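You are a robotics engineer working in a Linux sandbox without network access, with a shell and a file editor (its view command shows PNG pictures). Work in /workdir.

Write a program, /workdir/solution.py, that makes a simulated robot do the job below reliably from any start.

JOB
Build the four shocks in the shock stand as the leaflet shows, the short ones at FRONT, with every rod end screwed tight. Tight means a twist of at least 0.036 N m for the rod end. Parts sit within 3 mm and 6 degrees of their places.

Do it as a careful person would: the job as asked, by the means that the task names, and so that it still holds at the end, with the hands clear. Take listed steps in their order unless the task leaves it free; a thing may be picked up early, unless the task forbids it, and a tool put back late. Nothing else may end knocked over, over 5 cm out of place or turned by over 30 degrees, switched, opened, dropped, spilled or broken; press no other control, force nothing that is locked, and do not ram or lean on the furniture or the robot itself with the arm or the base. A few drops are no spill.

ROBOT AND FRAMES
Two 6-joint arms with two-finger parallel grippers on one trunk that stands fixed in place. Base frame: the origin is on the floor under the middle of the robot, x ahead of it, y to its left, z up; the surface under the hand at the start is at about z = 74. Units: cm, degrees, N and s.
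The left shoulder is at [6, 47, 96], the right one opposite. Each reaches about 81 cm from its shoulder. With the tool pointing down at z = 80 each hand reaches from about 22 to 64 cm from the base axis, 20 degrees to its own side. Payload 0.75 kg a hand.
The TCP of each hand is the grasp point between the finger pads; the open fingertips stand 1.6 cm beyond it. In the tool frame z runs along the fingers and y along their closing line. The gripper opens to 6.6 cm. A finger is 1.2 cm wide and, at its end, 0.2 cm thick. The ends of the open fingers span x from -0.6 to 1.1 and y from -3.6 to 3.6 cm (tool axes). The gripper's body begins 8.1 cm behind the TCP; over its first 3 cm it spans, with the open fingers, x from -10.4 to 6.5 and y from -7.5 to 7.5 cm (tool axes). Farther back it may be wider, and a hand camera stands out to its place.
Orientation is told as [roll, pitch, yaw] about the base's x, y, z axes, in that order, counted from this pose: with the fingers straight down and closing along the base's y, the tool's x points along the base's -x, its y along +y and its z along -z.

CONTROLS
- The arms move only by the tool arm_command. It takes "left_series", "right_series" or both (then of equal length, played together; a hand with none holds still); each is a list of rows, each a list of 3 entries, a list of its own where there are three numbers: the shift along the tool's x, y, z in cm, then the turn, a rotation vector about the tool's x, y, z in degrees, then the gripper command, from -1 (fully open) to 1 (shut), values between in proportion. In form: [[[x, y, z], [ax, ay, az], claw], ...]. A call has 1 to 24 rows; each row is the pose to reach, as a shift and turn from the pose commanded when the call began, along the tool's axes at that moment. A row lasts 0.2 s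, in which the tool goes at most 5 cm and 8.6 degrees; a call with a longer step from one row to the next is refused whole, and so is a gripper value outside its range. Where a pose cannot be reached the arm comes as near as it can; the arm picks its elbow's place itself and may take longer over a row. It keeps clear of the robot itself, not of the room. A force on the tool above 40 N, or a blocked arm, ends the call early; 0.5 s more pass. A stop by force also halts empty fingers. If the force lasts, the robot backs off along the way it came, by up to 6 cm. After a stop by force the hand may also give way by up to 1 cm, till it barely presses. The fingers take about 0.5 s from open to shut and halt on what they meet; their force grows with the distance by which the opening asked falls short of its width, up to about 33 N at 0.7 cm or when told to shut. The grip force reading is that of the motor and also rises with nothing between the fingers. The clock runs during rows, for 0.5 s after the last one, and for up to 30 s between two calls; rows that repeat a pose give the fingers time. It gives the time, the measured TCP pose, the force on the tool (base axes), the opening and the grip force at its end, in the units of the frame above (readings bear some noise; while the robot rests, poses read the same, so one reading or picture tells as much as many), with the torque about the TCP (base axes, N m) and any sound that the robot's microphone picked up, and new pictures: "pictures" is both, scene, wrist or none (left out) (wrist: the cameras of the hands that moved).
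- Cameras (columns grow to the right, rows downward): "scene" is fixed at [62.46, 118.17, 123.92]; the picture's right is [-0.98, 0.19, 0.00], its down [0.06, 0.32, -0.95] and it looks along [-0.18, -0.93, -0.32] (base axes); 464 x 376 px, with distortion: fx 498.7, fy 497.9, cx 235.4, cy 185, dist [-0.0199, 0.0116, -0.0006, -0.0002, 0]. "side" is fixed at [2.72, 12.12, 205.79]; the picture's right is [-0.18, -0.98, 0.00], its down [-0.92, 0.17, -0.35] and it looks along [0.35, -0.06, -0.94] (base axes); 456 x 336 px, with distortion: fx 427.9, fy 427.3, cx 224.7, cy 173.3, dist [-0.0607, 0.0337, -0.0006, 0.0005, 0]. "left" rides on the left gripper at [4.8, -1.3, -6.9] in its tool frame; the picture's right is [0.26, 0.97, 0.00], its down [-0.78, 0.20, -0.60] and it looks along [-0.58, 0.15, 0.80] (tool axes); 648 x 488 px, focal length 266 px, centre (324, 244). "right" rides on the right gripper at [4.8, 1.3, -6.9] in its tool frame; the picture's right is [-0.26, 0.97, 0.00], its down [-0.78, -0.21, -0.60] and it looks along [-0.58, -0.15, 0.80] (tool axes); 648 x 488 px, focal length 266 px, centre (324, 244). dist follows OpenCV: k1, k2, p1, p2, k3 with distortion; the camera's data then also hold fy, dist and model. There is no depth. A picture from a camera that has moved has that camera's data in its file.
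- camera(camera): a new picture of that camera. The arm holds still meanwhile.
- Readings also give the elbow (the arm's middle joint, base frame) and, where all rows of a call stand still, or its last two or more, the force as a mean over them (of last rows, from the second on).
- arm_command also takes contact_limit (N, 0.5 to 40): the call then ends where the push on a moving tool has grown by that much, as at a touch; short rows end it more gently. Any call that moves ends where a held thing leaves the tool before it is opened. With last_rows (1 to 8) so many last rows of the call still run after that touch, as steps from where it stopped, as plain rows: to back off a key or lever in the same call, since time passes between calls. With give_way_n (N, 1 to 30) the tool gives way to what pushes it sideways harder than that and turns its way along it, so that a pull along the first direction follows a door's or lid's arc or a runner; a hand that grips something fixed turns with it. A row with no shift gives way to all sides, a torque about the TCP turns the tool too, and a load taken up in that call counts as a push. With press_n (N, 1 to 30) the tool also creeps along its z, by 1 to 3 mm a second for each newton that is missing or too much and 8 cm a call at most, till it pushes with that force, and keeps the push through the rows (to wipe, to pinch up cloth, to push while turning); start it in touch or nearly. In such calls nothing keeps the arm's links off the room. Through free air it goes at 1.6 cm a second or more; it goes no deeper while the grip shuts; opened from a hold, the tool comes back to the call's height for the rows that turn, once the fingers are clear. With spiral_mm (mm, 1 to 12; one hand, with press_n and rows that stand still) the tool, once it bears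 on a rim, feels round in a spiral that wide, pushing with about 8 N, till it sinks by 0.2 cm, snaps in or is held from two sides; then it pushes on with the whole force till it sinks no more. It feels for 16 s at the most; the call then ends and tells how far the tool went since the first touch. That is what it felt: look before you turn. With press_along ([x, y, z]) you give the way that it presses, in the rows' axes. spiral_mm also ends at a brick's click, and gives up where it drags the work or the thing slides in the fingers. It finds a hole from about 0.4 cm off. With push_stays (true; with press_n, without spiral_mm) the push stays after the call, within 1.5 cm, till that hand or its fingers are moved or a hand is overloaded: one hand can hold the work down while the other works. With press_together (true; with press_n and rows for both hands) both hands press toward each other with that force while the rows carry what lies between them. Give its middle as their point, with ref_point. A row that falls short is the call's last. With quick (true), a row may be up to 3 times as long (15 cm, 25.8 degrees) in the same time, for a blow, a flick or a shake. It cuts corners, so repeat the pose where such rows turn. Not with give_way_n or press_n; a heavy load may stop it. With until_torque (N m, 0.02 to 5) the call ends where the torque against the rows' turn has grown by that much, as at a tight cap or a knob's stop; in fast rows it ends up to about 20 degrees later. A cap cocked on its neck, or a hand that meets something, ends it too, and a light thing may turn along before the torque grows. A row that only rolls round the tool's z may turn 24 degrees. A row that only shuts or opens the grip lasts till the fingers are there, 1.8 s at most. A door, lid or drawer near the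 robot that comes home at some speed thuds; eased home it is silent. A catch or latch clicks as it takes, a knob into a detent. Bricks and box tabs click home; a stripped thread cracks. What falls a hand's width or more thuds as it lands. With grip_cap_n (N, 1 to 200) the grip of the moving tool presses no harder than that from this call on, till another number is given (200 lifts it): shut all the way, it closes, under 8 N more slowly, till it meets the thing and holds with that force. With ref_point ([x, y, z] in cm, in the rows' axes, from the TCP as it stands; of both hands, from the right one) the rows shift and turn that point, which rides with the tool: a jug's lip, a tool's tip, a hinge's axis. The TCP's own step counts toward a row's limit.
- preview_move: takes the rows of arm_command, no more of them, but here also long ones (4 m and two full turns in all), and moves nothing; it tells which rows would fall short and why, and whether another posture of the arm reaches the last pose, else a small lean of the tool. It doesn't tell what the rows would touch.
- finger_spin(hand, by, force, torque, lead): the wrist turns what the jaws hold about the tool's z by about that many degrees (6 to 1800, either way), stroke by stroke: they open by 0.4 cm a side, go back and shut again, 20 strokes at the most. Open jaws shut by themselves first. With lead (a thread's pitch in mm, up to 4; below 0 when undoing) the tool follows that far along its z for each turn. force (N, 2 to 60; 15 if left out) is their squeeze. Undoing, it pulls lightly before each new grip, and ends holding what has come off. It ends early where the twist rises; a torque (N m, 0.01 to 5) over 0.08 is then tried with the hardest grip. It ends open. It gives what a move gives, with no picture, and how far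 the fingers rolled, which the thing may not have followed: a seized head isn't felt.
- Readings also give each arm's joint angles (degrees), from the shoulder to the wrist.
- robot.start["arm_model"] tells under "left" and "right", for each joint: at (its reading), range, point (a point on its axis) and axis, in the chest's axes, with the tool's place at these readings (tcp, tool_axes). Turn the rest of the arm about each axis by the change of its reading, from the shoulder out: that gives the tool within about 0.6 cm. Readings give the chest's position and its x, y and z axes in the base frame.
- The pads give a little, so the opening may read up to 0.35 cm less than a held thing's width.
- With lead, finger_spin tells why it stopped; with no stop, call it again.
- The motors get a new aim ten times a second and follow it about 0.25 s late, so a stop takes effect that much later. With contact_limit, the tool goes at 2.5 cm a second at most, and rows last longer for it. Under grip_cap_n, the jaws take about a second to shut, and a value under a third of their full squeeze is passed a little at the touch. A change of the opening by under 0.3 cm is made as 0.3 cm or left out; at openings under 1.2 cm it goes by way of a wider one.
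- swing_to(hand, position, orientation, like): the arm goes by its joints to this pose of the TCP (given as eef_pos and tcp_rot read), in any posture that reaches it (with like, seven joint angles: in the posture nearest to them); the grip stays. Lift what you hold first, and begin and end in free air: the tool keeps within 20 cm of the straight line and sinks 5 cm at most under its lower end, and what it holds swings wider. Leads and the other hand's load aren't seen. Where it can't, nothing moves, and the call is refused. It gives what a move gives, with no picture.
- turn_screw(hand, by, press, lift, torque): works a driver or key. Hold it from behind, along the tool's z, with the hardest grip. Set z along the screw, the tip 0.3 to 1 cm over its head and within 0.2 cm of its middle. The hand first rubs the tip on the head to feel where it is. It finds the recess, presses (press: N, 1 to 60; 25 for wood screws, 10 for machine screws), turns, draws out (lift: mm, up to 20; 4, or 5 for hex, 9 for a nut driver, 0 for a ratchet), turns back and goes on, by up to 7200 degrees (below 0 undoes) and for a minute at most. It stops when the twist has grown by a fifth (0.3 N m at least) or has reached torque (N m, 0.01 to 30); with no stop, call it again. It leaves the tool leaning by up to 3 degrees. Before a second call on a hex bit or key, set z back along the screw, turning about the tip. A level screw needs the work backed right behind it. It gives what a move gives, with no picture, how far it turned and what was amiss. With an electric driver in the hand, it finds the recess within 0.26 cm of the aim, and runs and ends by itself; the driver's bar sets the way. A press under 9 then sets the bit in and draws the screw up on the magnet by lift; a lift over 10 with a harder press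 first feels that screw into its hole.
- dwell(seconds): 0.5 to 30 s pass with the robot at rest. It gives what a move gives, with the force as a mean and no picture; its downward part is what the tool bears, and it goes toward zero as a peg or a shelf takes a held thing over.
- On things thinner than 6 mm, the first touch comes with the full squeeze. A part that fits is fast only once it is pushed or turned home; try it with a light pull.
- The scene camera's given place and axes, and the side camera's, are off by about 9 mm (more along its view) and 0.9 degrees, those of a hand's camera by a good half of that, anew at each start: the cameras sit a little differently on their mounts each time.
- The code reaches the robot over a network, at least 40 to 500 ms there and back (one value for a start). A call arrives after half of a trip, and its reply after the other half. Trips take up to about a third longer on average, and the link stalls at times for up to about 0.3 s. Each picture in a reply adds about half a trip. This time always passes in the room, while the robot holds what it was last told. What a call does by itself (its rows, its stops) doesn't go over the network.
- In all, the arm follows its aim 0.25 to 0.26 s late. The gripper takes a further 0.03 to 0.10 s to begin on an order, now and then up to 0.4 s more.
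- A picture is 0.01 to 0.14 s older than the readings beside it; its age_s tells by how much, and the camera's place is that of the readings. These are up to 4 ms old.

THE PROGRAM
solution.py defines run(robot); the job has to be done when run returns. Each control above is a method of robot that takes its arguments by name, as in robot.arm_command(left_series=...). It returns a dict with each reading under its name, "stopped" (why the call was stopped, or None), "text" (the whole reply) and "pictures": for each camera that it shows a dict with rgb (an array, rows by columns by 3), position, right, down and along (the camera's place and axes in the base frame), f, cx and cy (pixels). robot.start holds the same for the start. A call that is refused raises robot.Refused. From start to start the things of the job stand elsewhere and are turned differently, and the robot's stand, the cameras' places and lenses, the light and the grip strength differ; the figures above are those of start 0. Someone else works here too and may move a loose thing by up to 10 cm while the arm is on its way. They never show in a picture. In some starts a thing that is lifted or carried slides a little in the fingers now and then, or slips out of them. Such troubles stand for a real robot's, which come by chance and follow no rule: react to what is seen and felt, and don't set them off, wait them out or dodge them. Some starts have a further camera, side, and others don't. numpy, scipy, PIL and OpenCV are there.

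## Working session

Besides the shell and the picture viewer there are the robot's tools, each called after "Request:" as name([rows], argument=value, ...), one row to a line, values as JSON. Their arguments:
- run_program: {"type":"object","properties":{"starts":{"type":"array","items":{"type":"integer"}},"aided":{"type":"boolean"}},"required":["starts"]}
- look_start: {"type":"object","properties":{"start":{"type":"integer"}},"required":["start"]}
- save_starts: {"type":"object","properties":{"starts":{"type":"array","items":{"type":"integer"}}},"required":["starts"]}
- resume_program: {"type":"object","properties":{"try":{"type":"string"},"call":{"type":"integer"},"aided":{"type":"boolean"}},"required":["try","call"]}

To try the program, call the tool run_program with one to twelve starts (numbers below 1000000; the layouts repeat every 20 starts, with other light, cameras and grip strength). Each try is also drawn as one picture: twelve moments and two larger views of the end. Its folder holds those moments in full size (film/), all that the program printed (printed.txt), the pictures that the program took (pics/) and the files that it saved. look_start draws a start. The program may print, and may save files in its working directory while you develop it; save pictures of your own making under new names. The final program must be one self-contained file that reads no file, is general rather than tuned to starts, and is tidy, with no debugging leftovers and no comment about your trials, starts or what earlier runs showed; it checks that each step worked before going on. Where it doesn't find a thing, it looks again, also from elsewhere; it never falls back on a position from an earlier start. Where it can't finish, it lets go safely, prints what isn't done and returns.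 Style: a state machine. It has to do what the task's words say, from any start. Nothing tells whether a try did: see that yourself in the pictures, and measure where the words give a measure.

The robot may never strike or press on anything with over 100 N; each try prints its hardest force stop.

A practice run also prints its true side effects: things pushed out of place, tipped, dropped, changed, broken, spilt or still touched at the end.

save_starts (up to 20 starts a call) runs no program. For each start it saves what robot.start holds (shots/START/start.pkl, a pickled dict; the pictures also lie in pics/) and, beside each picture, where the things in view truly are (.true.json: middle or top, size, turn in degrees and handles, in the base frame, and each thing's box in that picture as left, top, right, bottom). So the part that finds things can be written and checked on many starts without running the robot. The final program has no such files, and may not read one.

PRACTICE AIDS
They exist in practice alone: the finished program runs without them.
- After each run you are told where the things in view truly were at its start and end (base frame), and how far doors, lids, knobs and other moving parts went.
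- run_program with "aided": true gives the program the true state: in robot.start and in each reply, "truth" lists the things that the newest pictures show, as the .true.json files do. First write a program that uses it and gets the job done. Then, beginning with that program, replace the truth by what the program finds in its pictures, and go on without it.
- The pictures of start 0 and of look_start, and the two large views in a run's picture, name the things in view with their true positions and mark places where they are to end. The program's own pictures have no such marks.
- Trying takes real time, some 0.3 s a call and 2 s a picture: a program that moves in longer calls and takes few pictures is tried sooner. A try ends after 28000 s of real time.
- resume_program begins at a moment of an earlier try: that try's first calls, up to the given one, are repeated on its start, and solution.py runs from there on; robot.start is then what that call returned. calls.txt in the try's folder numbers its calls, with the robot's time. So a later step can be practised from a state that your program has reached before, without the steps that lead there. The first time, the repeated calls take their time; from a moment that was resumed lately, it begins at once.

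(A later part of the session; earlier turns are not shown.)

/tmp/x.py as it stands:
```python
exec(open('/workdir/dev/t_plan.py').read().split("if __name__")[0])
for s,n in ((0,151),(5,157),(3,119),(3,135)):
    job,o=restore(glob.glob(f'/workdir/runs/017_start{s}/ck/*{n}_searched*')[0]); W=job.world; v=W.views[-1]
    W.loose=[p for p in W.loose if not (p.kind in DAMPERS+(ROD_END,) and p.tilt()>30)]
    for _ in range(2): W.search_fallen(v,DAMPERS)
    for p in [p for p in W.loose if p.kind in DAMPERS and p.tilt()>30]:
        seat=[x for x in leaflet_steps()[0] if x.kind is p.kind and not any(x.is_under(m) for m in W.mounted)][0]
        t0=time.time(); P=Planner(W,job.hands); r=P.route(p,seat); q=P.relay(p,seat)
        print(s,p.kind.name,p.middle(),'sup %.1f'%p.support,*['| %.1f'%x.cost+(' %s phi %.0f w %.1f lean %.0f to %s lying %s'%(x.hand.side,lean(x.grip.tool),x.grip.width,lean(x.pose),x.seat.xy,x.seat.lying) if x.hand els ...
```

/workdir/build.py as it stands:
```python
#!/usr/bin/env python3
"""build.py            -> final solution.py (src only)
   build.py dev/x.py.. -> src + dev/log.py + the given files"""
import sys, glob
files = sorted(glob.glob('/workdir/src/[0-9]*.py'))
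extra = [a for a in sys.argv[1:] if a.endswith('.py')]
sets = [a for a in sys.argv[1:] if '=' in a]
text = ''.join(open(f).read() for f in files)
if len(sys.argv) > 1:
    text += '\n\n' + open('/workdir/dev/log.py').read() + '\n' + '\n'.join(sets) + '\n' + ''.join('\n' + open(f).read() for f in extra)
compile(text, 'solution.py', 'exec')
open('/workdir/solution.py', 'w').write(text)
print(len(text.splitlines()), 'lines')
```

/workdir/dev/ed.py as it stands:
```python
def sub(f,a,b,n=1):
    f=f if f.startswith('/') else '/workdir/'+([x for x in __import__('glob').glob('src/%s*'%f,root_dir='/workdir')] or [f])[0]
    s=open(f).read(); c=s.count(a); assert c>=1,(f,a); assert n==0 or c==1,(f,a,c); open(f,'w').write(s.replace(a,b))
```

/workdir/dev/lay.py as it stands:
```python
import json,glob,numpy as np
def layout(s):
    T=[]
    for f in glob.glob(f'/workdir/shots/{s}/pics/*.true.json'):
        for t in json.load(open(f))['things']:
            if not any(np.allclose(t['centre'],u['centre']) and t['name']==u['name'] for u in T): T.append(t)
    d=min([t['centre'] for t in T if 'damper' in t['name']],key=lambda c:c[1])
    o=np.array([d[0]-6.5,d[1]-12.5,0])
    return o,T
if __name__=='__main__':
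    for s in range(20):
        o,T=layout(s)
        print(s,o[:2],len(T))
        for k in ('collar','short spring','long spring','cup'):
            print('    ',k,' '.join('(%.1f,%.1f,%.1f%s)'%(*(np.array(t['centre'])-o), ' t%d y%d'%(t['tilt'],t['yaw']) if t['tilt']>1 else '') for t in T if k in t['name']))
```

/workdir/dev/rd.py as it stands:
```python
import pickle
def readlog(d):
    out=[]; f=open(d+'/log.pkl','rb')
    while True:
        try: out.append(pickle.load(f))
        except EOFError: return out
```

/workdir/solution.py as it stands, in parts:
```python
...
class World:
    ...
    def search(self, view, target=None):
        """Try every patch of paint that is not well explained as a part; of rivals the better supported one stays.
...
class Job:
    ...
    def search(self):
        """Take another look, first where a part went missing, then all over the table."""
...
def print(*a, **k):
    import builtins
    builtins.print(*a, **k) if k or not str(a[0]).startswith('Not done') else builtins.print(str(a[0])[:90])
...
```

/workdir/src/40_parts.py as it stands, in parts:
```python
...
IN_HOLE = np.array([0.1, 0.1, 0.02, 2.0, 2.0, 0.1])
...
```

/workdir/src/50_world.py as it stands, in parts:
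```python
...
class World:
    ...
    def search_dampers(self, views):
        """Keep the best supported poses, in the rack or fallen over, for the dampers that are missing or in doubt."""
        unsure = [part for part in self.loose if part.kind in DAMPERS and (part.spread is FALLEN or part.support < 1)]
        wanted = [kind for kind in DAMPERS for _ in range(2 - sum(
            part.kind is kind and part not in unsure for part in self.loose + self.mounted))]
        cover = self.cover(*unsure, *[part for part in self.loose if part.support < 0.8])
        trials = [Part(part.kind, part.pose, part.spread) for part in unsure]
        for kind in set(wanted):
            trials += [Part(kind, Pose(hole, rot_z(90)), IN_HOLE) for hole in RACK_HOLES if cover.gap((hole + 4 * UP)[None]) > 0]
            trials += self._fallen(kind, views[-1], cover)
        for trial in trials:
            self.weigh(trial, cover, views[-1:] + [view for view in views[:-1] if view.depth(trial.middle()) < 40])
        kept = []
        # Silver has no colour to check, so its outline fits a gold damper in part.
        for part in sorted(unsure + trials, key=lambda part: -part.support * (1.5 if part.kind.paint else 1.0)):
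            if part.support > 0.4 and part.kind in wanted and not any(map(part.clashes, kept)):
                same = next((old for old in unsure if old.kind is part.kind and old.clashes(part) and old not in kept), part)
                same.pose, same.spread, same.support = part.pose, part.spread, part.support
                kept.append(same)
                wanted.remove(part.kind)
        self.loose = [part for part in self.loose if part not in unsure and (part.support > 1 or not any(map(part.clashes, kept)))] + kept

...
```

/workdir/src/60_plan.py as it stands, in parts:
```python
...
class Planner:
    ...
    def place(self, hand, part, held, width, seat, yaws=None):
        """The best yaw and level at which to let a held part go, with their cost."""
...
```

```bash
cd /workdir && sed -n 291,530p src/70_job.py
```

```text
        def at(z):
            return seat.at(z, self.yaw + spin * bool(seat.yaws)).shifted([dx, dy, 0]) @ tool

        def height():
            return hand.pose().out_of(foot)[2]

        above = at(seat.entry + 0.45)
        if norm(above.minus(hand.pose()) * [1, 1, 1, 0.3, 0.3, 0.3]) > 1.3:
            hand.straight(above, 0.8)
        hand.settle(above, foot, sideways=seat.play, upright=0.25)
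        z, before = seat.entry, np.inf
        while z < before - 0.25 and (z > self.level + 0.2 or before == np.inf):
            hand.creep(at(max(z - 1.3, self.level - seat.push)), foot, rows=4)
            z, before = height(), z
        if z < self.level + seat.leeway and (seat not in self.turns or self._has_caught(hand, seat, z)):
            return self.release
        self.tries += 1
        hand.straight(at(seat.clear), 0.8)
        if self.tries < len(SEEK):
            return self.carry
        self.setback("a %s will not go in" % seat.kind.name)
        return self.put_aside

    def _has_caught(self, hand, seat, z):
        """Whether a rod end, pushed down to z, has taken hold of its rod: then a light pull lifts the whole shock."""
        observer, pressed, lift = self.other(hand), hand.pose(), 0.0
        before = self.look(observer)
        for pull in (0.6, 0.75, 0.9, 1.1):
            if lift < 0.35:
                hand.creep(pressed.shifted(pull * UP), hand.held.p, rows=2)
                lift = hand.pose().p[2] - pressed.p[2]
        rise = self.world.rise_on(seat, before, self.look(observer))
        if z > self.level + 0.08 if rise is None else rise < lift / 3:
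            return False
        hand.creep(pressed.shifted(-0.3 * UP), hand.held.p, rows=3)
        return True

    def release(self):
        hand, seat = self.route.hand, self.route.seat
        tip = hand.pose().out_of(PAD)[:, 2].min()
        self._let_go(hand, self.route.grip.width + 1.0, max(2.5, seat.clear - tip))
        return self.check

    def _inspect(self, hand, seat, yaws, highest):
        """The part on a seat, as the pictures have it. Unless it is plainly low enough, look from more sides."""
        views = [self.look(looker) for looker in self.hands if not looker.parked]
        for heading in (0, 35, -35, None):
            seen = self.world.seen_on(seat, yaws, views)
            if heading is None or seen.support > 0.45 and seen.pose.p[2] < highest:
                return seen
            pose = self.outlook(hand, *seat.xy, 30, heading, distance=20, lowest=92, z=seat.seated + seat.kind.height / 2)
            if pose:
                hand.want_opening(FULL_OPENING)
                self.travel(hand, pose)
                views.append(self.look(hand))

    def check(self):
        """See whether the part sits where it should."""
        hand, seat, part = self.route.hand, self.route.seat, self.route.part
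        highest = seat.seated + (0.75 if seat.kind is ROD_END else 0.3)
        seen = self._inspect(hand, seat, [self.yaw], highest)
        if seen.support < 0.3:
            self.setback("a %s did not stay in its place" % seat.kind.name)
            self.missed_at = seen.middle()
        elif seat.name and seen.pose.p[2] < highest:
            part.pose = seat.at(seat.seated, self.yaw)
            self.world.mounted.append(part)
            self.filled[seat] = part
            print("In place:", seat.name)
        else:
            if seat.name:
                self.setback("a %s sits too high" % seat.kind.name)
            part.pose, part.support = seen.pose, 2.0
            part.spread = IN_HOLE if seat.kind in DAMPERS and not seat.lying else RESTING
            part.failures += 0.3
            self.world.loose.append(part)
        return self.choose

    def put_aside(self):
        """Stand the part somewhere free, to be taken again with another grip."""
        route, planner = self.route, self.planner()
        hand = route.hand
        route.part.failures += 1
        self.setbacks += 0.5
        rests = [rest for rest in planner.rests(hand.load) if norm(rest.xy - route.seat.xy) > 0.1]
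        for rest in sorted(rests, key=lambda rest: norm(rest.xy - hand.pose().p[:2])):
            if planner.place(hand, hand.load, hand.held, route.grip.width, rest)[1] is not None:
                route.seat, route.stops, self.tries = rest, 0, 0
                return self.carry
        raise Trouble("there is no place to put a %s down" % hand.load.kind.name)

    def lose(self):
        """A part has slipped out. Over its seat it may have dropped into place; elsewhere it has to be found again."""
        hand, part = self.route.hand, self._load_as_held()
        self.setback("a %s slipped from the fingers" % part.kind.name)
        self.missed_at = part.middle()
        if self.yaw is not None and self.route.seat.is_under(part):
            return self.release
        hand.load = None
        hand.set_opening(FULL_OPENING / 2)
        return self.retrace

    def retrace(self):
        """Look for a part where it slipped out, before anything can knock it over unseen."""
        known = list(self.world.loose)
        for roll in (0, 70, -70):
            self._look_over(self.missed_at[:2], roll)
            if any(part.kind is self.route.part.kind and part not in known and part.support > 0.7 for part in self.world.loose):
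                break
        return self.choose

    def _load_as_held(self):
        hand = self.route.hand
        return Part(hand.load.kind, hand.pose() @ hand.held)

    def run_down(self):
        """Spin a rod end down its thread in brisk strokes, with a grip so light that it slips at the thread's end."""
        seat = self.slack_rod_ends()[0]
        self.tighten_tries[seat] += 1
        strokes = self.strokes = self.planner().strokes(self.filled[seat], seat)
        hand, first, last = strokes.hand, strokes.first, strokes.last
        hand.want_opening(SWING_OPENING)
        self.travel(hand, strokes.at(first, 3.5), *[strokes.at(heading) for heading in np.linspace(first, last, 5)])
        hand.straight(strokes.at(first), 0.8)
        poses, openings = [], []
        while self.turns[seat] < THREAD_TURNS:
            rise = THREAD_PITCH * (THREAD_TURNS - self.turns[seat]) / 2
            for start, end, opening in ((first, last, LIGHT_GRIP), (last, first, SWING_OPENING)):
                swing = strokes.swing(start, end, strokes.step, rise)
                poses += swing + swing[-1:]
                openings += [opening] * (len(swing) + 1)
            self.turns[seat] += (first - last) / 360
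        if poses:
            hand.follow(poses, openings=openings, quick=True)
        return self.tighten

    def tighten(self):
        """Turn on with a full grip. The rod end is tight once its eye stands still while the fingers twist on it."""
        strokes = self.strokes
        hand, seat, first = strokes.hand, strokes.seat, strokes.first
        eye, twist, turned = None, 0.0, 0.0
        while turned < THREAD_TURNS:
            hand.settle(strokes.at(first), strokes.point, sideways=0.2, upright=0.3, tries=2)
            strokes.eye = self.world.eye_on(seat, self.look(hand))
            if strokes.eye is None:
                break
            if eye is None or abs(wrap(strokes.eye - eye, 180)) > 9:
                eye, twist = strokes.eye, 0.0
            if abs(wrap(twist, 180)) > 27:
                return self.centre
            hand.want_opening(0.0)
            hand.follow(strokes.swing(first, strokes.last, 7.6), until_torque=SEAT_TORQUE)
            advance = wrap(first - heading_of(hand.pose()) - 150) + 150
            twist, turned = twist + advance, turned + max(advance / 360, 0.15)
            hand.want_opening(SWING_OPENING)
            hand.follow(strokes.swing(first - advance, first, strokes.step), quick=True)
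        self._let_go(hand, SWING_OPENING + 0.6, 3.5)
        seen = self._inspect(hand, seat, EYE_YAWS, seat.seated + 0.1)
        if seen.support < 0.3:
            self.world.mounted.remove(self.filled.pop(seat))
            self.missed_at, self.turns[seat] = seen.middle(), 0.0
        self.setback(seat.name + (" does not get tight" if seat in self.filled else " has come off"))
        return self.choose

    def centre(self):
        """The twist has turned the damper to one side of its slot. Take the rod end by its shank, make sure of that
        with a light turn, turn it back, and see that its eye has followed by as much."""
        strokes = self.strokes
        hand, seat, eye = strokes.hand, strokes.seat, strokes.eye
        low = min(np.arange(strokes.first - 10, strokes.last, -5), key=lambda heading: abs(wrap(heading + 5 - eye, 180)))
        hand.follow(strokes.swing(strokes.first, low + 10, strokes.step), quick=True)
        eyes = []
        for start, end, opening in ((low + 10, low, LIGHT_GRIP), (low, low + SLOT_PLAY, 0.0)):
            hand.settle(strokes.at(start), strokes.point, sideways=0.15, upright=0.3, tries=3)
            hand.want_opening(opening)
            hand.follow(strokes.swing(start, end, 3.0))
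            hand.set_opening(SWING_OPENING)
            eyes.append(self.world.eye_on(seat, self.look(hand)))
        strokes.centrings += 1
        if strokes.centrings < 3 and None not in eyes and abs(wrap(eyes[1] - eyes[0] - SLOT_PLAY, 180)) > 4:
            hand.follow(strokes.swing(low + SLOT_PLAY, strokes.first, strokes.step), quick=True)
            return self.tighten
        self._let_go(hand, SWING_OPENING + 0.6, 3.5)
        if self._inspect(hand, seat, EYE_YAWS, seat.seated + 0.1).pose.p[2] < seat.seated + 0.1:
            self.tight.add(seat)
            print("Tight:", seat.name)
        else:
            self.setback(seat.name + " is stuck too high")
        return self.choose

    def recover(self):
        """After a stop or a refusal, go on with what a hand still holds, or else lift the hands clear."""
        route = self.route
        if route and route.hand.load:
            part, self.tries = self._load_as_held(), 0
            route.stops += 1
            if not self._grips(route.hand):
                return self.lose
            if route.seat in self.turns and route.seat.is_under(part) and part.pose.p[2] < route.seat.entry + 0.1:
                # A rod end that may have caught its rod must not be pulled away.
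                return self.release
            return self.carry if route.stops % 3 else self.put_aside
        for hand in self.hands:
            if not hand.parked and hand.pose().p[2] < 92:
                self._let_go(hand, min(hand.opening + 1.0, FULL_OPENING), 4.0)
        return self.choose if self.world.views else self.survey

    def _set_down(self, hand):
        """Lower a load until it is about to touch something, and let it go."""
        planner, pose = self.planner(), hand.pose()
        while planner.room(hand, pose.shifted(-0.3 * UP), hand.opening, planner.obstacles(hand.load), 0.0, True) > 0:
            pose = pose.shifted(-0.3 * UP)
        hand.straight(pose, 0.8)
        self._let_go(hand, hand.opening + 1.0, 4.0)

    def finish(self):
        for hand in sorted(self.hands, key=lambda hand: not hand.load):
            try:
                if hand.load:
                    self._set_down(hand)
                self.park(hand)
            except (Trouble, self.robot.Refused) as trouble:
                print("The %s hand stays where it is: %s" % (hand.side, trouble))
        undone = [seat.name + " is not in place" for step in self.steps for seat in step if seat not in self.filled]
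        undone += [seat.name + " is not tight" for seat in self.steps[-1] if seat in self.filled and seat not in self.tight]
        print("Not done: " + "; ".join(undone) if undone else "All four shocks are built and their rod ends are tight.")


def run(robot):
    job = Job(robot)
    job.run(job.find_stand)
```

```bash
cd /workdir && cat dev/job.py && cat dev/log.py && for r in 108 111 118; do echo "--- $r"; grep -n -B14 "SETBACK a cup" runs/024_start$r/log.txt | cut -c1-200; done
```

```text
# ---- dev wrappers for the job ----
STOP_AFTER = globals().get('STOP_AFTER', 99); RESUME = globals().get('RESUME')
MOST_SETBACKS = globals().get('SETBACKS', 6)
def print(*a, **k):
    import builtins
    builtins.print(*a, **k) if k or not str(a[0]).startswith('Not done') else builtins.print(str(a[0])[:90])
def _wrap(cls, name, after):
    f = getattr(cls, name)
    def g(self, *a, **k):
        r = f(self, *a, **k); after(self, r, *a, **k); return r
    g.__name__ = name; setattr(cls, name, g)
def _fj(h, r, path, **k):
    t = h.calibration.tool(path[-1]); rp = h.reply
    say('   move', h.side[0], len(path), 'to', t.p, 'miss', h.pose().minus(t)[:3], 'dq', h.q - path[-1], 'F', rp[h.side + '_contact_force'], 'T', rp[h.side + '_torque'], 'op', h.opening, rp[h.side + '_finger_force'], rp.get('sound') or '')
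    pickle.dump((BOT.n, h.side, path, h.q), open('moves.pkl', 'ab'))
_wrap(Hand, 'follow_joints', _fj)
_wrap(Hand, 'set_opening', lambda h, r, o: say('   opening', h.side[0], o, '->', h.opening, h.reply[h.side + '_finger_force'], h.reply.get('sound') or ''))
_wrap(Hand, 'settle', lambda h, r, goal, point, **k: say('   settled', h.side[0], h.pose().out_of(point) - goal.out_of(point), h.pose().minus(goal)[3:]))
def _truth(job, near, r=3.5):
    T = BOT.truth or []; o = ORIGIN
    if o is None: return ''
    return ['%s %s y%s t%s' % (t['name'], np.array(t['centre']) - o, t.get('yaw'), t.get('tilt')) for t in T if norm((np.array(t['centre']) - o - near)[:2]) < r]
ORIGIN = None
VIEWS = []
def _look(job, v, hand):
    VIEWS.append(v); say('   look', hand.side[0], v.located, v.quality[0], '%.2f' % v.quality[1], v.camera.minus(hand.calibration.camera(v.q)))
_wrap(Job, 'look', _look)
def _ml(job, r, hand, views):
    p = Part(HELD_CUP if hand.load.kind is CUP else hand.load.kind, hand.pose() @ hand.held); nominal = job.route.grip.tool.inverse(); c = job.world.cover()
    say('   load', bool(r), 'mid', p.middle(), 'yaw %.0f tilt %.1f' % (bearing(p.pose.R[:, 0]), p.tilt()), 'slid', hand.held.p - nominal.p, 'agree', np.array([p.agreement(v, c) for v in views]).ravel(), _truth(job, p.middle(), 1.5))
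    checkpoint((p, views, c), 'load')
_wrap(Job, '_measure_load', _ml)
def _ex(w, r, part, view):
    say('   examine', r, part.kind.name, part.middle(), 'yaw %.0f tilt %.1f' % (bearing(part.pose.R[:, 0]), part.tilt()), np.array(part.agreement(view, w.cover(part))), _truth(None, part.middle(), 1.5))
    checkpoint((part, [view], w.cover(part)), 'examine')
_wrap(World, 'examine', _ex)
_wrap(Job, '_has_caught', lambda j, r, hand, seat, z: say('   CAUGHT', r, '%.2f' % (z - j.level), _truth(j, np.r_[seat.xy, 0], 1.5)))
_wrap(World, 'rise_on', lambda w, r, *a: say('   rise', r))
def _seen(w, r, seat, yaws, views):
    globals()['SEEN'] = r
_wrap(World, 'seen_on', _seen)
def _eye(w, r, seat, view):
    say('   eye', r and round(r % 180), 'sup %.2f' % SEEN.support, SEEN.pose.p - seat.at(seat.seated).p, 'hd %.1f' % heading_of(view.hand.pose()), [t for t in _truth(None, SEEN.middle(), 1.5) if 'damper' in t or 'rod' in t]); checkpoint((SEEN, [view], STAND), 'eye')
_wrap(World, 'eye_on', _eye)
_wrap(Job, 'setback', lambda j, r, reason: say('SETBACK', reason))
def _state(name):
    f = getattr(Job, name)
    def g(job):
        global ORIGIN
        say('==', name); t0 = time.process_time(); r0 = time.time()
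        if name in ('choose', 'run_down', 'tighten', 'insert', 'carry', 'pick', 'recover'): checkpoint((job, ORIGIN), name + '_')
        if name == 'choose' and (len(job.filled) >= STOP_AFTER) and not job.slack_rod_ends(): return job.finish
        r = f(job)
        if name == 'survey':
            for p in job.world.loose: say('   ', p.kind.name, p.middle(), 'tilt %.0f sup %.1f' % (p.tilt(), p.support))
            say('   leaflet', job.world.leaflet.corners[0][:2, :2].ravel())
        if name == 'choose' and r == job.approach:
            x = job.route; say('ROUTE', x.hand.side, x.part.kind.name, x.part.middle(), '->', x.seat.xy, x.seat.name, 'cost %.1f lean %.0f' % (x.cost, np.degrees(np.arctan2(-x.grip.tool.R[2, 0], -x.grip.tool.R[2, 2]))), 'cpu %.1f' % (time.process_time() - t0))
        if name == 'check':
            b = SEEN; say('CHECK', b.kind.name, b.pose.p - job.route.seat.at(job.route.seat.seated).p, 'tilt %.1f sup %.2f' % (b.tilt(), b.support), 'tries', job.tries, _truth(job, b.middle(), 1.5))
            checkpoint((b, VIEWS[-2:], job.world.cover(job.route.part)), 'check')
        if name == 'run_down': x = job.strokes; say('STROKES', x.hand.side, 'span %.0f step %.0f' % (x.first - x.last, x.step), 'real %.0f' % (time.time() - r0))
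        if name == 'centre':
            say('TIGHT', len(job.tight), SEEN.pose.p - job.strokes.seat.at(job.strokes.seat.seated).p, 'sup %.2f' % SEEN.support)
            if BOT.truth:
                BOT.camera(camera='scene'); say('   TRUE', ['%s y%s t%s' % (np.array(t['centre']) - ORIGIN, t['yaw'], t['tilt']) for t in BOT.truth if 'damper' in t['name']])
        return r
    g.__name__ = name; setattr(Job, name, g)
for _n in 'find_stand survey choose search approach pick carry insert release check put_aside lose retrace run_down tighten centre recover finish'.split(): _state(_n)
def experiment(robot):
    global ORIGIN
    if RESUME:
        job, ORIGIN = restore(RESUME)
        for h in job.hands: h.__dict__.setdefault('mishaps', [])
        job.__dict__.setdefault('turns', dict.fromkeys(job.steps[-1], 0.0)); job.__dict__.setdefault('tighten_tries', dict.fromkeys(job.steps[-1], 0))
        job.setbacks = 0; new = leaflet_steps()
        for a, b in zip(sum(job.steps, []), sum(new, [])): a.__dict__.update(b.__dict__)
        exec(globals().get('PATCH', ''))
        job.run(getattr(job, os.path.basename(RESUME)[5:-5]))
        return
    d = [t['centre'] for t in BOT.truth or [] if 'damper' in t['name']]
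    if len(d) == 4: d = min(d, key=lambda c: c[1]); ORIGIN = np.array([d[0] - 6.5, d[1] - 12.5, 0])
    job = Job(robot); job.run(job.find_stand)
# ---- development harness ----
import pickle, traceback, time, sys, os, io
np.set_printoptions(precision=2, suppress=True, linewidth=220)
FILES = {}
class Proxy:
    def __init__(s, robot):
        s._r = robot; s.start = robot.start; s.Refused = robot.Refused; s.n = 0; s.truth = robot.start.get('truth'); s.keep = []
        s.f = open('log.pkl', 'wb'); s.txt = open('log.txt', 'w'); s.t = robot.start.get('t', 0); s._put('start', {}, robot.start)
    def _put(s, name, kw, rep):
        if isinstance(rep, dict):
            s.t = rep.get('t', s.t); s.truth = rep.get('truth') or s.truth
            for c, p in (rep.get('pictures') or {}).items():
                if c in ('left', 'right'):
                    os.makedirs('p', exist_ok=True); f = 'p/%04d_%s.png' % (s.n, c); cv2.imwrite(f, p['rgb'][:, :, ::-1], [cv2.IMWRITE_PNG_COMPRESSION, 1])
                    FILES[id(p['rgb'])] = f; s.keep.append(p['rgb'])
            rep = dict(rep); rep['pictures'] = {c: {k: v for k, v in p.items() if k != 'rgb'} for c, p in (rep.get('pictures') or {}).items()}
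        pickle.dump((s.n, name, kw, rep), s.f); s.f.flush()
    def __getattr__(s, name):
        f = getattr(s._r, name)
        def call(**kw):
            s.n += 1
            try: rep = f(**kw)
            except s.Refused as e:
                s._put(name, kw, str(e)); say('REFUSED', name, e); raise
            s._put(name, kw, rep)
            if rep.get('stopped'): say('stopped:', rep['stopped'])
            return rep
        return call
BOT = None
def say(*a):
    if BOT: print('[%d %.0f]' % (BOT.n, BOT.t), *a, file=BOT.txt, flush=True)
    else: print(*a)
class _P(pickle.Pickler):
    def persistent_id(s, o):
        if o is BOT: return 'robot'
        if isinstance(o, np.ndarray):
            if id(o) in FILES: return 'file:' + FILES[id(o)]
            if o.dtype == bool and o.shape == (488, 648): return ('mask', cv2.imencode('.png', o.astype(np.uint8))[1].tobytes())
        if type(o).__name__ == 'Kind': return 'kind:' + o.name
    def reducer_override(s, o):
        if isinstance(o, type) and globals().get(o.__name__) is o and o.__module__ == Proxy.__module__: return (eval, ('CLASS:' + o.__name__,))
        return NotImplemented
class _U(pickle.Unpickler):
    def persistent_load(s, i):
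        if i == 'robot': return BOT
        if i[0] == 'mask': return cv2.imdecode(np.frombuffer(i[1], np.uint8), 0) > 0
        if i.startswith('kind:'): return [k for k in KINDS + (HELD_CUP,) if k.name == i[5:]][0]
        f = os.path.join(s.folder, i[5:]); im = cv2.imread(f)[:, :, ::-1].copy(); FILES[id(im)] = f; KEEP.append(im); return im
    def find_class(s, m, n):
        if n == 'eval': return lambda t: globals()[t[6:]]
        return super().find_class(m, n)
KEEP = []
def checkpoint(obj, name):
    os.makedirs('ck', exist_ok=True)
    with open('ck/%04d_%s.pkl' % (BOT.n, name), 'wb') as f: _P(f).dump((BOT.n, obj))
def restore(path):
    u = _U(open(path, 'rb')); u.folder = os.path.dirname(os.path.dirname(os.path.abspath(path))); n, obj = u.load()
    if BOT: BOT.n = n
    return obj
def run(robot):
    global BOT
    BOT = Proxy(robot); t0 = time.time()
    try: experiment(BOT)
    except Exception:
        say(traceback.format_exc()); print(traceback.format_exc()[-600:])
    say('end; real %.0f s, cpu %.0f s' % (time.time() - t0, time.process_time()))
def _vs(v, st):
    if 'fingers' in st: st['blind'] = st.pop('fingers')
    v.__dict__.update(st)
View.__setstate__ = _vs
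--- 108
701-[442 922] == insert
702-[443 924]    move r 1 to [ 0.1  -2.38 90.14] miss [ 0.01 -0.08 -0.05] dq [-0.05 -0.02  0.12 -0.12 -0.09  0.05] F [-1.8, -1.0, -1.7] T [0.1, -0.03, 0.01] op 2.56 26.7 
703-[444 926]    move r 1 to [ 0.1  -2.38 90.14] miss [-0.02 -0.06 -0.04] dq [ 0.    0.04 -0.02 -0.15  0.17 -0.2 ] F [-1.6, -1.3, -1.4] T [-0.01, -0.09, 0.0] op 2.56 27.0 
704-[445 927]    move r 1 to [ 0.1  -2.38 90.14] miss [-0.03  0.06  0.  ] dq [-0.    0.03 -0.06  0.24  0.09 -0.03] F [3.5, 2.2, -0.4] T [-0.07, 0.1, -0.08] op 2.56 27.2 
705-[446 928]    move r 1 to [ 0.1  -2.38 90.14] miss [-0.05  0.05  0.01] dq [ 0.   -0.01 -0.    0.23  0.07 -0.02] F [-1.4, 1.0, -0.3] T [0.03, -0.05, 0.01] op 2.56 26.9 
706-[447 930]    move r 1 to [ 0.1  -2.38 90.14] miss [-0.06  0.04  0.02] dq [-0.   -0.03  0.01  0.23  0.08 -0.03] F [-2.8, -1.9, -1.3] T [0.01, -0.06, -0.03] op 2.56 26.8 
707-[447 930]    settled r [-0.06  0.05  0.02] [ 0.26  0.17 -0.05]
708-[448 931]    move r 4 to [ 0.11 -2.38 88.54] miss [0.32 0.12 1.06] dq [-0.03 -0.93 -0.48 -0.08  0.12 -0.03] F [-5.8, -3.9, 6.0] T [0.04, -0.01, 0.02] op 2.52 26.2 
709-[449 933]    move r 2 to [ 0.1  -2.38 90.89] miss [-0.03 -0.09  0.02] dq [-0.06 -0.03 -0.03 -0.04  0.26 -0.15] F [-1.4, -1.9, -2.4] T [-0.01, -0.11, 0.05] op 2.52 26.4 
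710-[449 933] == carry
711-[450 934]    move r 1 to [ 0.1  -2.38 90.89] miss [-0.07  0.01  0.02] dq [ 0.07 -0.03 -0.02 -0.05  0.21  0.07] F [-0.6, -1.0, -1.0] T [0.0, -0.08, -0.01] op 2.52 26.6 
712-[451 934]    look r True 99 0.74 [ 0.01  0.   -0.01  0.   -0.01 -0.01]
713-[452 934]    look l True 75 0.84 [ 0.01  0.    0.    0.01 -0.03  0.03]
714-[452 934]    load False mid [-0.07 -2.39 89.57] yaw -11 tilt 0.2 slid [ 0.04  0.04 -0.11] agree [0.61 0.21 0.18 0.61] ['spring cup [-0.1 -2.4 89.6] y-46.0 t20', 'spring collar [-0.1 -2.4 78.7] y-7
715:[452 934] SETBACK a cup sits badly in the fingers
--- 111
816-[517 1026]    look l True 54 1.00 [ 0.01  0.    0.   -0.   -0.01  0.01]
817-[517 1026]    load True mid [-0.19 -7.33 89.61] yaw -8 tilt 2.1 slid [-0.07 -0.06 -0.19] agree [0.59 0.79 0.24 0.86] ['spring collar [ 0.  -7.2 78.7] y-110.0 t0', 'long damper [-0.1 -7.2 82. ] y-8
818-[517 1026] == insert
819-[518 1028]    move r 1 to [-0.01 -7.14 90.04] miss [-0.09 -0.05 -0.1 ] dq [ 0.03 -0.14  0.45 -0.02 -0.35  0.13] F [1.6, 1.2, -1.7] T [0.1, -0.06, 0.0] op 2.55 32.8 
820-[519 1029]    move r 1 to [-0.02 -7.14 90.04] miss [ 0.06 -0.04  0.08] dq [-0.02 -0.24  0.28 -0.16 -0.42 -0.1 ] F [1.8, 2.7, -0.4] T [-0.03, -0.07, 0.01] op 2.55 33.2 
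821-[520 1030]    move r 1 to [-0.03 -7.15 90.04] miss [ 0.02 -0.   -0.12] dq [ 0.    0.08  0.13 -0.07 -0.27  0.11] F [4.2, 3.7, 0.5] T [-0.06, 0.06, 0.0] op 2.55 33.1 
822-[520 1030]    settled r [ 0.03 -0.   -0.12] [ 0.39 -0.56 -0.08]
823-[521 1032]    move r 4 to [-0.02 -7.14 88.44] miss [0.27 0.23 1.15] dq [ 0.   -1.11 -0.24  0.   -0.26 -0.22] F [-2.1, -1.8, 7.4] T [-0.01, -0.07, 0.08] op 2.52 32.4 
824-[522 1033]    move r 2 to [-0.01 -7.14 90.79] miss [-0.02 -0.07 -0.12] dq [-0.01 -0.01  0.26 -0.08 -0.22  0.14] F [0.5, 1.4, -0.5] T [-0.02, 0.08, -0.02] op 2.52 32.5 
825-[522 1033] == carry
826-[523 1034]    move r 1 to [-0.01 -7.14 90.79] miss [-0.08 -0.1  -0.04] dq [ 0.01 -0.07  0.16 -0.11  0.16  0.01] F [-4.1, -4.6, -2.1] T [0.06, -0.06, 0.04] op 2.52 33.0 
827-[524 1034]    look r True 109 0.70 [-0.    0.   -0.01 -0.    0.01  0.01]
828-[525 1034]    look l True 54 1.00 [-0.    0.    0.   -0.01  0.01 -0.01]
829-[525 1034]    load False mid [-0.09 -7.31 89.51] yaw -8 tilt 0.3 slid [-0.07 -0.06 -0.19] agree [0.56 0.37 0.25 0.76] ['spring collar [ 0.  -7.2 78.7] y-109.0 t0', 'long damper [ 0.  -7.2 82. ] y-
830:[525 1034] SETBACK a cup sits badly in the fingers
--- 118
721-[470 1008]    look l True 84 0.94 [ 0.    0.   -0.    0.01 -0.01  0.  ]
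722-[470 1008]    load True mid [ 0.1  -7.29 89.77] yaw 13 tilt 2.0 slid [ 0.05 -0.06  0.1 ] agree [0.61 0.91 0.13 0.98] ['spring collar [-0.1 -7.3 78.7] y-93.0 t0', 'long damper [-0.1 -7.3 82. ] y-90
723-[470 1008] == insert
724-[471 1009]    move r 1 to [ 0.11 -7.02 90.28] miss [ 0.11 -0.02 -0.01] dq [-0.11  0.06 -0.06  0.04 -0.13 -0.2 ] F [7.5, 6.2, 0.6] T [-0.01, 0.11, 0.06] op 2.55 22.8 
725-[472 1011]    move r 1 to [ 0.12 -7.03 90.29] miss [ 0.1   0.03 -0.01] dq [-0.    0.02  0.02 -0.14 -0.3   0.05] F [7.0, 5.4, 0.2] T [-0.11, 0.01, -0.03] op 2.55 23.1 
726-[473 1012]    move r 1 to [ 0.12 -7.03 90.29] miss [ 0.01 -0.01 -0.03] dq [ 0.03 -0.    0.05 -0.14 -0.08  0.06] F [2.0, 2.1, -0.1] T [-0.13, 0.02, -0.01] op 2.55 22.9 
727-[473 1012]    settled r [ 0.02 -0.01 -0.02] [0.09 0.09 0.04]
728-[474 1014]    move r 4 to [ 0.13 -7.02 88.68] miss [0.28 0.14 1.11] dq [-0.01 -0.98 -0.45 -0.2   0.13 -0.01] F [-0.1, -1.0, 4.7] T [-0.04, 0.2, 0.04] op 2.55 22.9 
729-[475 1016]    move r 2 to [ 0.11 -7.02 91.03] miss [-0.05 -0.16  0.02] dq [-0.06 -0.14  0.19 -0.09  0.18 -0.19] F [-1.6, -1.5, -0.7] T [-0.07, 0.08, 0.06] op 2.55 22.2 
730-[475 1016] == carry
731-[476 1017]    move r 1 to [ 0.11 -7.02 91.03] miss [-0.07 -0.06  0.06] dq [-0.   -0.17  0.18  0.    0.05 -0.08] F [-1.1, -1.9, -1.3] T [0.04, -0.13, 0.03] op 2.55 22.8 
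732-[477 1017]    look r True 88 0.68 [ 0.    0.   -0.01  0.01 -0.   -0.01]
733-[478 1017]    look l True 82 0.94 [ 0.    0.   -0.    0.01 -0.   -0.  ]
734-[478 1017]    load False mid [-0.07 -7.26 89.6 ] yaw 13 tilt 0.1 slid [ 0.05 -0.06  0.1 ] agree [0.61 0.31 0.18 0.84] ['spring collar [-0.1 -7.3 78.7] y-93.0 t0', 'long damper [ 0.  -7.3 82. ] y-9
735:[478 1017] SETBACK a cup sits badly in the fingers
```

```bash
cd /workdir && cat dev/off.py && cat dev/t_find.py && cat dev/ed.py
```

```text
import sys,glob,pickle,time,os; sys.path.insert(0,'/workdir/dev')
from rd import readlog
exec(''.join(open(f).read() for f in sorted(glob.glob('/workdir/src/[0-9]*.py'))))
np.set_printoptions(precision=2,suppress=True,linewidth=200)
class Rb: pass
def start_of(s):
    rb=Rb(); rb.start=pickle.load(open(f'/workdir/shots/{s%20}/start.pkl','rb')); return rb
def loadviews(d):
    out=[]; f=open(d+'/views.pkl','rb')
    while True:
        try: out.append(pickle.load(f))
        except EOFError: return out
def img(d,n,side): return cv2.imread('%s/p/%04d_%s.png'%(d,n,side))[:,:,::-1].copy()
def proj(cam,P):
    X=cam.into(P); return X[...,:2]/np.maximum(X[...,2:],.3)*265.9+[323.5,243.5]
class Zoom:
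    def __init__(s,im,box,k,gamma=.6):
        s.b,s.k=np.array(box),k
        z=cv2.resize(im[box[1]:box[3],box[0]:box[2]].astype(np.uint8),None,fx=k,fy=k,interpolation=cv2.INTER_CUBIC); s.im=np.ascontiguousarray((255*(z/255.)**gamma).astype(np.uint8))
    def xy(s,uv): return np.rint(np.clip(((np.asarray(uv)+.5-s.b[:2])*s.k-.5)*8,-1e6,1e6)).astype(np.int32)
    def dots(s,uv,c=(0,255,0),r=1):
        for p in s.xy(uv).reshape(-1,2): cv2.circle(s.im,tuple(map(int,p)),int(r*8),c,-1,cv2.LINE_AA,3)
    def hull(s,uv,c=(0,255,0)): cv2.polylines(s.im,[cv2.convexHull(s.xy(uv))],True,c,1,cv2.LINE_AA,3)
    def line(s,uv,c=(0,255,0),closed=False): cv2.polylines(s.im,[s.xy(uv)],closed,c,1,cv2.LINE_AA,3)
    def text(s,t): cv2.putText(s.im,t,(3,12),0,.42,(255,255,0),1,cv2.LINE_AA)
def sheet(ims,cols,out='/workdir/v/m.png'):
    ims=[getattr(i,'im',i) for i in ims]; h=max(i.shape[0] for i in ims); w=max(i.shape[1] for i in ims)
    W=np.zeros((h*((len(ims)+cols-1)//cols),w*cols,3),np.uint8)
    for k,i in enumerate(ims): W[k//cols*h:k//cols*h+i.shape[0],k%cols*w:k%cols*w+i.shape[1]]=i
    cv2.imwrite(out,W[:,:,::-1])
exec(open('/workdir/dev/log.py').read())
from lay import layout
def ck(d,name=''):
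    return restore(sorted(glob.glob(f'/workdir/runs/{d}/ck/*{name}*'))[-1])
def draw(view,part,cover,half=45,k=3,reach=2):
    c=view.project(part.middle()); c=np.clip(np.rint(c).astype(int),half,view.size-half)
    z=Zoom(np.clip(view.rgb*view.gain,0,255),(c[0]-half,c[1]-half,c[0]+half,c[1]+half),k,.8)
    local,n,pc=part.outline(view); z.dots(view.project(part.pose.out_of(local)),(255,0,255),.7)
    local,uv,n,sought,seen=part._match(view,cover,reach)
    if len(uv): z.dots(uv,(0,255,0),.9)
    z.text('%.2f %.2f'%part.agreement(view,cover)); return z
def truth_part(s,name,i):
    o,T=layout(s%20); t=[t for t in T if name in t['name']][i]; kind=[k for k in KINDS if k.name in t['name']][0]
    R=rot_z(t['yaw']+(90 if t['tilt']>80 else 0))@rot_y(t['tilt']); return Part(kind,Pose(np.array(t['centre'])-o-R@kind.middle,R))
exec(open('/workdir/dev/off.py').read())
def report(W,s,verbose=True):
    o,T=layout(s%20); used=set(); out=[]
    for t in T:
        if 'damper' in t['name']: continue
        c=np.array(t['centre'])-o
        m=[p for p in W.loose if p.kind.name in t['name'] and norm(p.middle()-c)<1.5]
        if not m: out.append('MISS %s %s t%d'%(t['name'],c,t['tilt'])); continue
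        p=m[0]; used.add(id(p)); e=p.middle()-c; E.append(np.r_[KINDS.index(p.kind),e])
        if norm(e)>.25 or abs(p.tilt()-t['tilt'])>4: out.append('OFF %s %s e %s tilt %.0f/%.0f sup %.1f'%(t['name'],c,e,p.tilt(),t['tilt'],p.support))
    for p in W.loose:
        if id(p) not in used and p.kind not in DAMPERS and not (p.kind is ROD_END and p.tilt()<1 and abs(p.middle()[0]+11.5)<.1): out.append('extra %s %s t%.0f y%.0f sup %.1f'%(p.kind.name,p.middle(),p.tilt(),bearing(p.pose.R[:,0]),p.support))
    print(s); [print('    ',x) for x in out]
E=[]; ims=[]
if __name__=='__main__':
  for d in sorted(glob.glob('/workdir/runs/010_*')):
    s=int(d.split('start')[1])
    if len(sys.argv)>1 and str(s) not in sys.argv[1:]: continue
    L,R,views=ck(os.path.basename(d)); W=World(); t0=time.time()
    W.take_in_survey([v for v in views if v.located])
    v=W.views[2]; z=Zoom(np.clip(v.rgb*v.gain,0,255),(0,0,648,488),.72,.8); c=W.leaflet.corners[0]; z.line(v.project(c[[0,1,3,2]]),closed=True); z.text(str(s)); ims.append(z)
    print([(p.kind.name[:2],round(p.support,1),round(p.tilt(),1)) for p in W.loose if p.kind in DAMPERS], c[:2,:2].ravel())
    print('%.1f s'%(time.time()-t0),end=' '); report(W,s)
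  E=np.array(E); sheet(ims,4)
  for k in range(2,6): print(KINDS[k].name,E[E[:,0]==k,1:].mean(0),E[E[:,0]==k,1:].std(0))
def sub(f,a,b,n=1):
    f=f if f.startswith('/') else '/workdir/'+([x for x in __import__('glob').glob('src/%s*'%f,root_dir='/workdir')] or [f])[0]
    s=open(f).read(); c=s.count(a); assert c>=1,(f,a); assert n==0 or c==1,(f,a,c); open(f,'w').write(s.replace(a,b))
```

```bash
cd /workdir && for d in runs/02[1-4]_*; do echo -n "$(basename $d) "; grep -h "^\[.*CHECK cup" $d/log.txt | sed -E 's/.*tries ([0-9]+).*/\1/' | tr '\n' ' '; echo -n " | bad: $(grep -c 'SETBACK a cup' $d/log.txt) | rod "; grep -h "^\[.*CHECK rod" $d/log.txt | sed -E 's/.*tries ([0-9]+).*/\1/' | tr '\n' ' '; echo -n "| damper "; grep -h "^\[.*CHECK [sl].* damper" $d/log.txt | sed -E 's/.*tries ([0-9]+).*/\1/' | tr '\n' ' '; echo; done; sed -n 685,701p runs/024_start108/log.txt | cut -c1-330
```

```text
021_start73 0 0 0 0  | bad: 0 | rod 0 0 0 0 | damper 0 0 0 0 0 0 0 0 
021_start74 0 0 0 1  | bad: 0 | rod 3 0 0 0 | damper 0 0 0 0 0 0 0 0 
021_start76  | bad: 0 | rod | damper 0 0 0 
021_start77 0 0 0 0  | bad: 0 | rod 1 7 1 0 0 0 | damper 0 0 0 0 0 0 0 0 
022_start88  | bad: 0 | rod | damper 0 
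022_start89  | bad: 0 | rod | damper 0 0 
022_start96  | bad: 0 | rod | damper 1 0 
022_start98  | bad: 0 | rod | damper 0 0 
023_start88  | bad: 0 | rod | damper 0 0 0 0 
023_start89  | bad: 0 | rod | damper 0 0 0 0 0 0 
023_start96  | bad: 0 | rod | damper 0 0 0 0 0 
023_start98  | bad: 0 | rod | damper 0 0 0 0 0 
024_start108 0 0 0 0 0  | bad: 1 | rod 1 0 1 0 | damper 0 0 0 0 0 0 0 0 0 0 0 
024_start111 0 0 0 0 0  | bad: 1 | rod 0 0 3 0 | damper 0 0 0 0 0 0 0 0 0 0 0 0 0 
024_start116 0 1 0 0  | bad: 0 | rod 0 3 0 1 | damper 0 0 0 0 0 0 0 0 0 0 
024_start118 0 0 0 0 0  | bad: 1 | rod 0 0 0 0 | damper 0 0 3 0 0 0 0 0 0 0 
[431 903]    move r 1 to [-15.17   8.37  77.68] miss [0.04 0.12 0.13] dq [-0.01 -0.14 -0.02  0.25 -0.17 -0.36] F [2.8, 3.8, -0.4] T [-0.09, 0.04, -0.06] op 4.24 0.0 
[432 904]    move r 1 to [-15.17   8.36  77.68] miss [-0.02 -0.1   0.09] dq [-0.01 -0.15  0.02 -0.18  0.37 -0.21] F [-1.9, -3.1, -0.6] T [0.08, -0.04, 0.08] op 4.24 0.0 
[433 905]    move r 1 to [-15.17   8.36  77.68] miss [0.04 0.02 0.07] dq [-0.01 -0.08 -0.03 -0.01  0.01  0.32] F [0.4, 1.3, -1.2] T [0.02, 0.09, -0.04] op 4.24 0.1 
[433 905]    settled r [0.04 0.03 0.07] [ 0.18 -0.28 -0.35]
[434 906]    move r 1 to [-15.17   8.36  76.78] miss [0.01 0.03 0.14] dq [ 0.03 -0.19  0.01 -0.05  0.06  0.1 ] F [1.0, 1.4, -0.8] T [-0.04, -0.01, 0.01] op 4.24 0.1 
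[435 908]    move r 1 to [-15.17   8.36  76.78] miss [0.09 0.05 0.15] dq [-0.02 -0.18 -0.01 -0.1  -0.09  0.15] F [1.4, 1.2, -0.1] T [-0.05, 0.08, -0.13] op 4.24 0.0 
[436 909]    move r 1 to [-15.17   8.36  76.78] miss [-0.04 -0.02  0.03] dq [-0.01 -0.06  0.02  0.15  0.13 -0.26] F [-0.8, -1.1, -1.0] T [-0.04, -0.03, -0.05] op 4.24 0.1 
[436 909]    settled r [-0.04 -0.02  0.03] [-0.02 -0.1   0.11]
[437 911]    opening r 0.0 -> 2.56 27.0 
[438 913]    move r 4 to [-15.13   8.34  79.82] miss [ 0.02  0.05 -0.01] dq [-0.03  0.15 -0.27  0.21  0.29 -0.48] F [3.1, 2.9, -1.2] T [-0.07, 0.07, 0.02] op 2.56 27.3 
[438 913] == carry
[439 917]    move r 17 to [ 0.11 -2.33 91.02] miss [ 0.15 -0.11  0.09] dq [-0.22 -0.05 -0.08  0.07 -0.12 -0.36] F [5.6, 2.9, 1.1] T [-0.09, 0.07, 0.08] op 2.56 27.3 
[440 917]    look r True 96 0.69 [ 0.    0.    0.   -0.   -0.01  0.01]
[441 922]    move l 19 to [ -4.42  11.2  100.63] miss [-0.21 -0.33  0.11] dq [ 0.4   0.36 -0.88 -0.67  0.28  0.61] F [3.7, -4.3, 0.1] T [0.14, 0.03, -0.09] op 6.6 0.1 
[442 922]    look l True 75 0.82 [ 0.02  0.    0.    0.01 -0.03  0.04]
[442 922]    load True mid [ 0.12 -2.49 89.77] yaw -11 tilt 2.6 slid [ 0.04  0.04 -0.11] agree [0.61 0.82 0.16 0.98] ['spring cup [ 0.1 -2.5 89.6] y-40.0 t0', 'spring collar [-0.1 -2.4 78.7] y-78.0 t0', 'long damper [-0.1 -2.5 82. ] y-90.0 t0', 'long spring [-0.1 -2.5 82.9] y-167.0 t0']
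[442 922] == insert
```

```bash
cd /workdir && cp -r src old/src_024 && python3 - <<'E'
exec(open('dev/ed.py').read())
sub('50', '''        # Silver has no colour to check, so its outline fits a gold damper in part.
        for part in sorted(unsure + trials, key=lambda part: -part.support * (1.5 if part.kind.paint else 1.0)):
''', '''        # Silver has no colour to check, so its outline fits a gold damper in part. The rack is the likeliest place.
        odds = {part: (1.5 if part.kind.paint else 1.0) * (1.3 if part.spread is IN_HOLE else 1.0) for part in unsure + trials}
        for part in sorted(odds, key=lambda part: -part.support * odds[part]):
''')
E
sed -i 's/round(p.tilt(),1)) for p/round(p.tilt(),1),"H" if p.spread is IN_HOLE else "F") for p/' dev/t_find.py; time python3 dev/t_find.py 2>&1 | cut -c1-220
```

```text
<string>:918: RuntimeWarning: Mean of empty slice.
numpy/_core/_methods.py:144: RuntimeWarning: invalid value encountered in scalar divide
  ret = ret.dtype.type(ret / rcount)
[('lo', np.float64(6.6), np.float64(0.2), 'H'), ('sh', np.float64(4.4), np.float64(0.1), 'H'), ('lo', np.float64(1.8), np.float64(0.6), 'H'), ('sh', np.float64(1.2), np.float64(0.4), 'H')] [ 13.3  -21.88  18.11  23.87]
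5.4 s 21
     MISS long spring [-17.8 -37.4  77.8] t0
     extra rod end [-13.33 -26.05  76.2 ] t0 y56 sup 1.4
[('lo', np.float64(5.9), np.float64(0.1), 'H'), ('lo', np.float64(2.0), np.float64(0.2), 'H'), ('sh', np.float64(2.9), np.float64(0.2), 'H'), ('sh', np.float64(1.1), np.float64(0.7), 'H')] [ 17.1 -11.   17.1  36. ]
5.1 s 22
     extra rod end [-11.33 -25.55  76.2 ] t0 y-10 sup 0.9
[('lo', np.float64(6.5), np.float64(0.1), 'H'), ('sh', np.float64(3.3), np.float64(0.2), 'H'), ('lo', np.float64(0.9), np.float64(0.2), 'H'), ('sh', np.float64(1.0), np.float64(0.4), 'H')] [ 15.11 -30.83  19.92  14.92]
4.5 s 23
     MISS spring collar [-18.9  38.   74.4] t0
     extra rod end [-12.62 -15.62  76.2 ] t0 y87 sup 4.0
[('lo', np.float64(6.1), np.float64(0.1), 'H'), ('sh', np.float64(4.4), np.float64(0.1), 'H'), ('lo', np.float64(1.8), np.float64(0.4), 'H'), ('sh', np.float64(1.6), np.float64(0.5), 'H')] [ 14.84 -17.82  21.53  29.71]
6.9 s 24
[('lo', np.float64(6.4), np.float64(0.1), 'H'), ('sh', np.float64(3.8), np.float64(0.1), 'H'), ('lo', np.float64(0.9), np.float64(0.6), 'H'), ('sh', np.float64(1.2), np.float64(0.3), 'F')] [ 20.97 -24.98  19.33  21.99]
4.9 s 26
     MISS spring collar [-17.7  37.9  74.4] t0
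     extra rod end [ -9.82 -24.57  76.2 ] t0 y41 sup 1.7
[('lo', np.float64(5.9), np.float64(0.2), 'H'), ('sh', np.float64(4.2), np.float64(0.3), 'H'), ('lo', np.float64(1.8), np.float64(0.2), 'H'), ('sh', np.float64(1.2), np.float64(0.5), 'H')] [ 19.73 -10.99  18.09  35.98]
5.2 s 29
     extra rod end [-12.92 -23.64  76.2 ] t0 y-12 sup 2.8
[('lo', np.float64(5.0), np.float64(0.1), 'H'), ('sh', np.float64(4.4), np.float64(0.1), 'H'), ('lo', np.float64(2.3), np.float64(0.1), 'H'), ('sh', np.float64(1.1), np.float64(0.3), 'H')] [ 17.15 -12.99  18.79  33.98]
5.6 s 30
     MISS spring collar [-20.1  31.8  74.4] t0
     extra rod end [-12.11 -14.84  76.2 ] t0 y-61 sup 4.6
[('lo', np.float64(7.7), np.float64(0.2), 'H'), ('sh', np.float64(4.8), np.float64(0.2), 'H'), ('lo', np.float64(1.9), np.float64(0.4), 'H'), ('sh', np.float64(1.8), np.float64(0.6), 'H')] [ 18.35 -34.    18.35  13.  ]
6.5 s 34
     extra rod end [-10.43 -22.35  76.2 ] t0 y17 sup 2.1
     extra cup [ -2.22 -20.08  75.35] t0 y2 sup 0.5
[('lo', np.float64(7.5), np.float64(0.3), 'H'), ('sh', np.float64(4.7), np.float64(0.1), 'H'), ('lo', np.float64(2.1), np.float64(0.4), 'H'), ('sh', np.float64(1.3), np.float64(0.6), 'H')] [ 16.59 -23.97  19.05  22.97]
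6.3 s 35
     OFF long spring [-12.6 -31.4  78.7] e [ 0.12 -0.98 -0.9 ] tilt 0/0 sup 0.6
     extra rod end [-13.12 -16.93  76.2 ] t0 y45 sup 4.8
[('lo', np.float64(6.5), np.float64(0.3), 'H'), ('sh', np.float64(4.9), np.float64(0.0), 'H'), ('lo', np.float64(2.0), np.float64(0.2), 'H'), ('sh', np.float64(1.1), np.float64(0.6), 'H')] [ 19.61 -31.61  12.25  14.82]
4.8 s 37
     MISS long spring [  1.9 -35.6  77.8] t0
     extra rod end [-11.63 -11.63  76.2 ] t0 y-17 sup 5.3
     extra rod end [ -9.92 -27.95  76.2 ] t0 y40 sup 1.5
[('lo', np.float64(6.8), np.float64(0.1), 'H'), ('sh', np.float64(4.1), np.float64(0.7), 'H'), ('lo', np.float64(2.1), np.float64(0.2), 'H'), ('sh', np.float64(1.3), np.float64(0.4), 'H')] [ 17.51 -15.98  19.97  30.96]
5.1 s 38
     extra rod end [-11.74 -16.62  76.2 ] t0 y27 sup 2.8
     extra rod end [ 6.19 10.4  75.5 ] t90 y89 sup 0.8
[('lo', np.float64(7.1), np.float64(0.3), 'H'), ('sh', np.float64(4.9), np.float64(0.2), 'H'), ('lo', np.float64(1.2), np.float64(0.3), 'H'), ('sh', np.float64(1.3), np.float64(0.7), 'H')] [ 22.94 -32.68  16.26  14.85]
6.1 s 39
     extra rod end [-9.93 -9.24 76.2 ] t0 y94 sup 5.6
     extra rod end [ -9.93 -16.52  76.2 ] t0 y-31 sup 4.5
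     extra rod end [-11.41 -28.31  75.5 ] t90 y103 sup 1.2
collar [-0.02  0.06  0.01] [0.03 0.04 0.03]
short spring [-0.01 -0.02  0.  ] [0.03 0.02 0.02]
long spring [ 0.03 -0.1  -0.02] [0.06 0.19 0.19]
cup [-0.03  0.02  0.05] [0.01 0.02 0.01]
real	1m8.852s
user	1m7.979s
sys	0m0.984s
```

```bash
cd /workdir && python3 build.py && (python3 -m pyflakes solution.py 2>&1 | head; awk 'length>120{c++} length>130{d++} END{print c, d}' solution.py); python3 - <<'E'
import re,collections
t=open('/workdir/solution.py').read()
names=set(re.findall(r'^(?:def|class) (\w+)|^\s+def (\w+)|^([A-Z_]+) =',t,re.M))
for g in names:
    n=[x for x in g if x][0]
    if len(re.findall(r'\b'+n+r'\b',t))<2: print('unused',n)
for n in set(re.findall(r'self\.(\w+)',t)):
    if len(re.findall(r'\.'+n+r'\b',t))<2 and not re.search(r'def '+n,t) : print('attr once',n)
E
awk 'length>120{print FILENAME": "FNR": "length}' src/*.py | wc -l
```

```text
2230 lines
python3.13: No module named pyflakes
36 5
unused __matmul__
unused __add__
attr once quality
36
```

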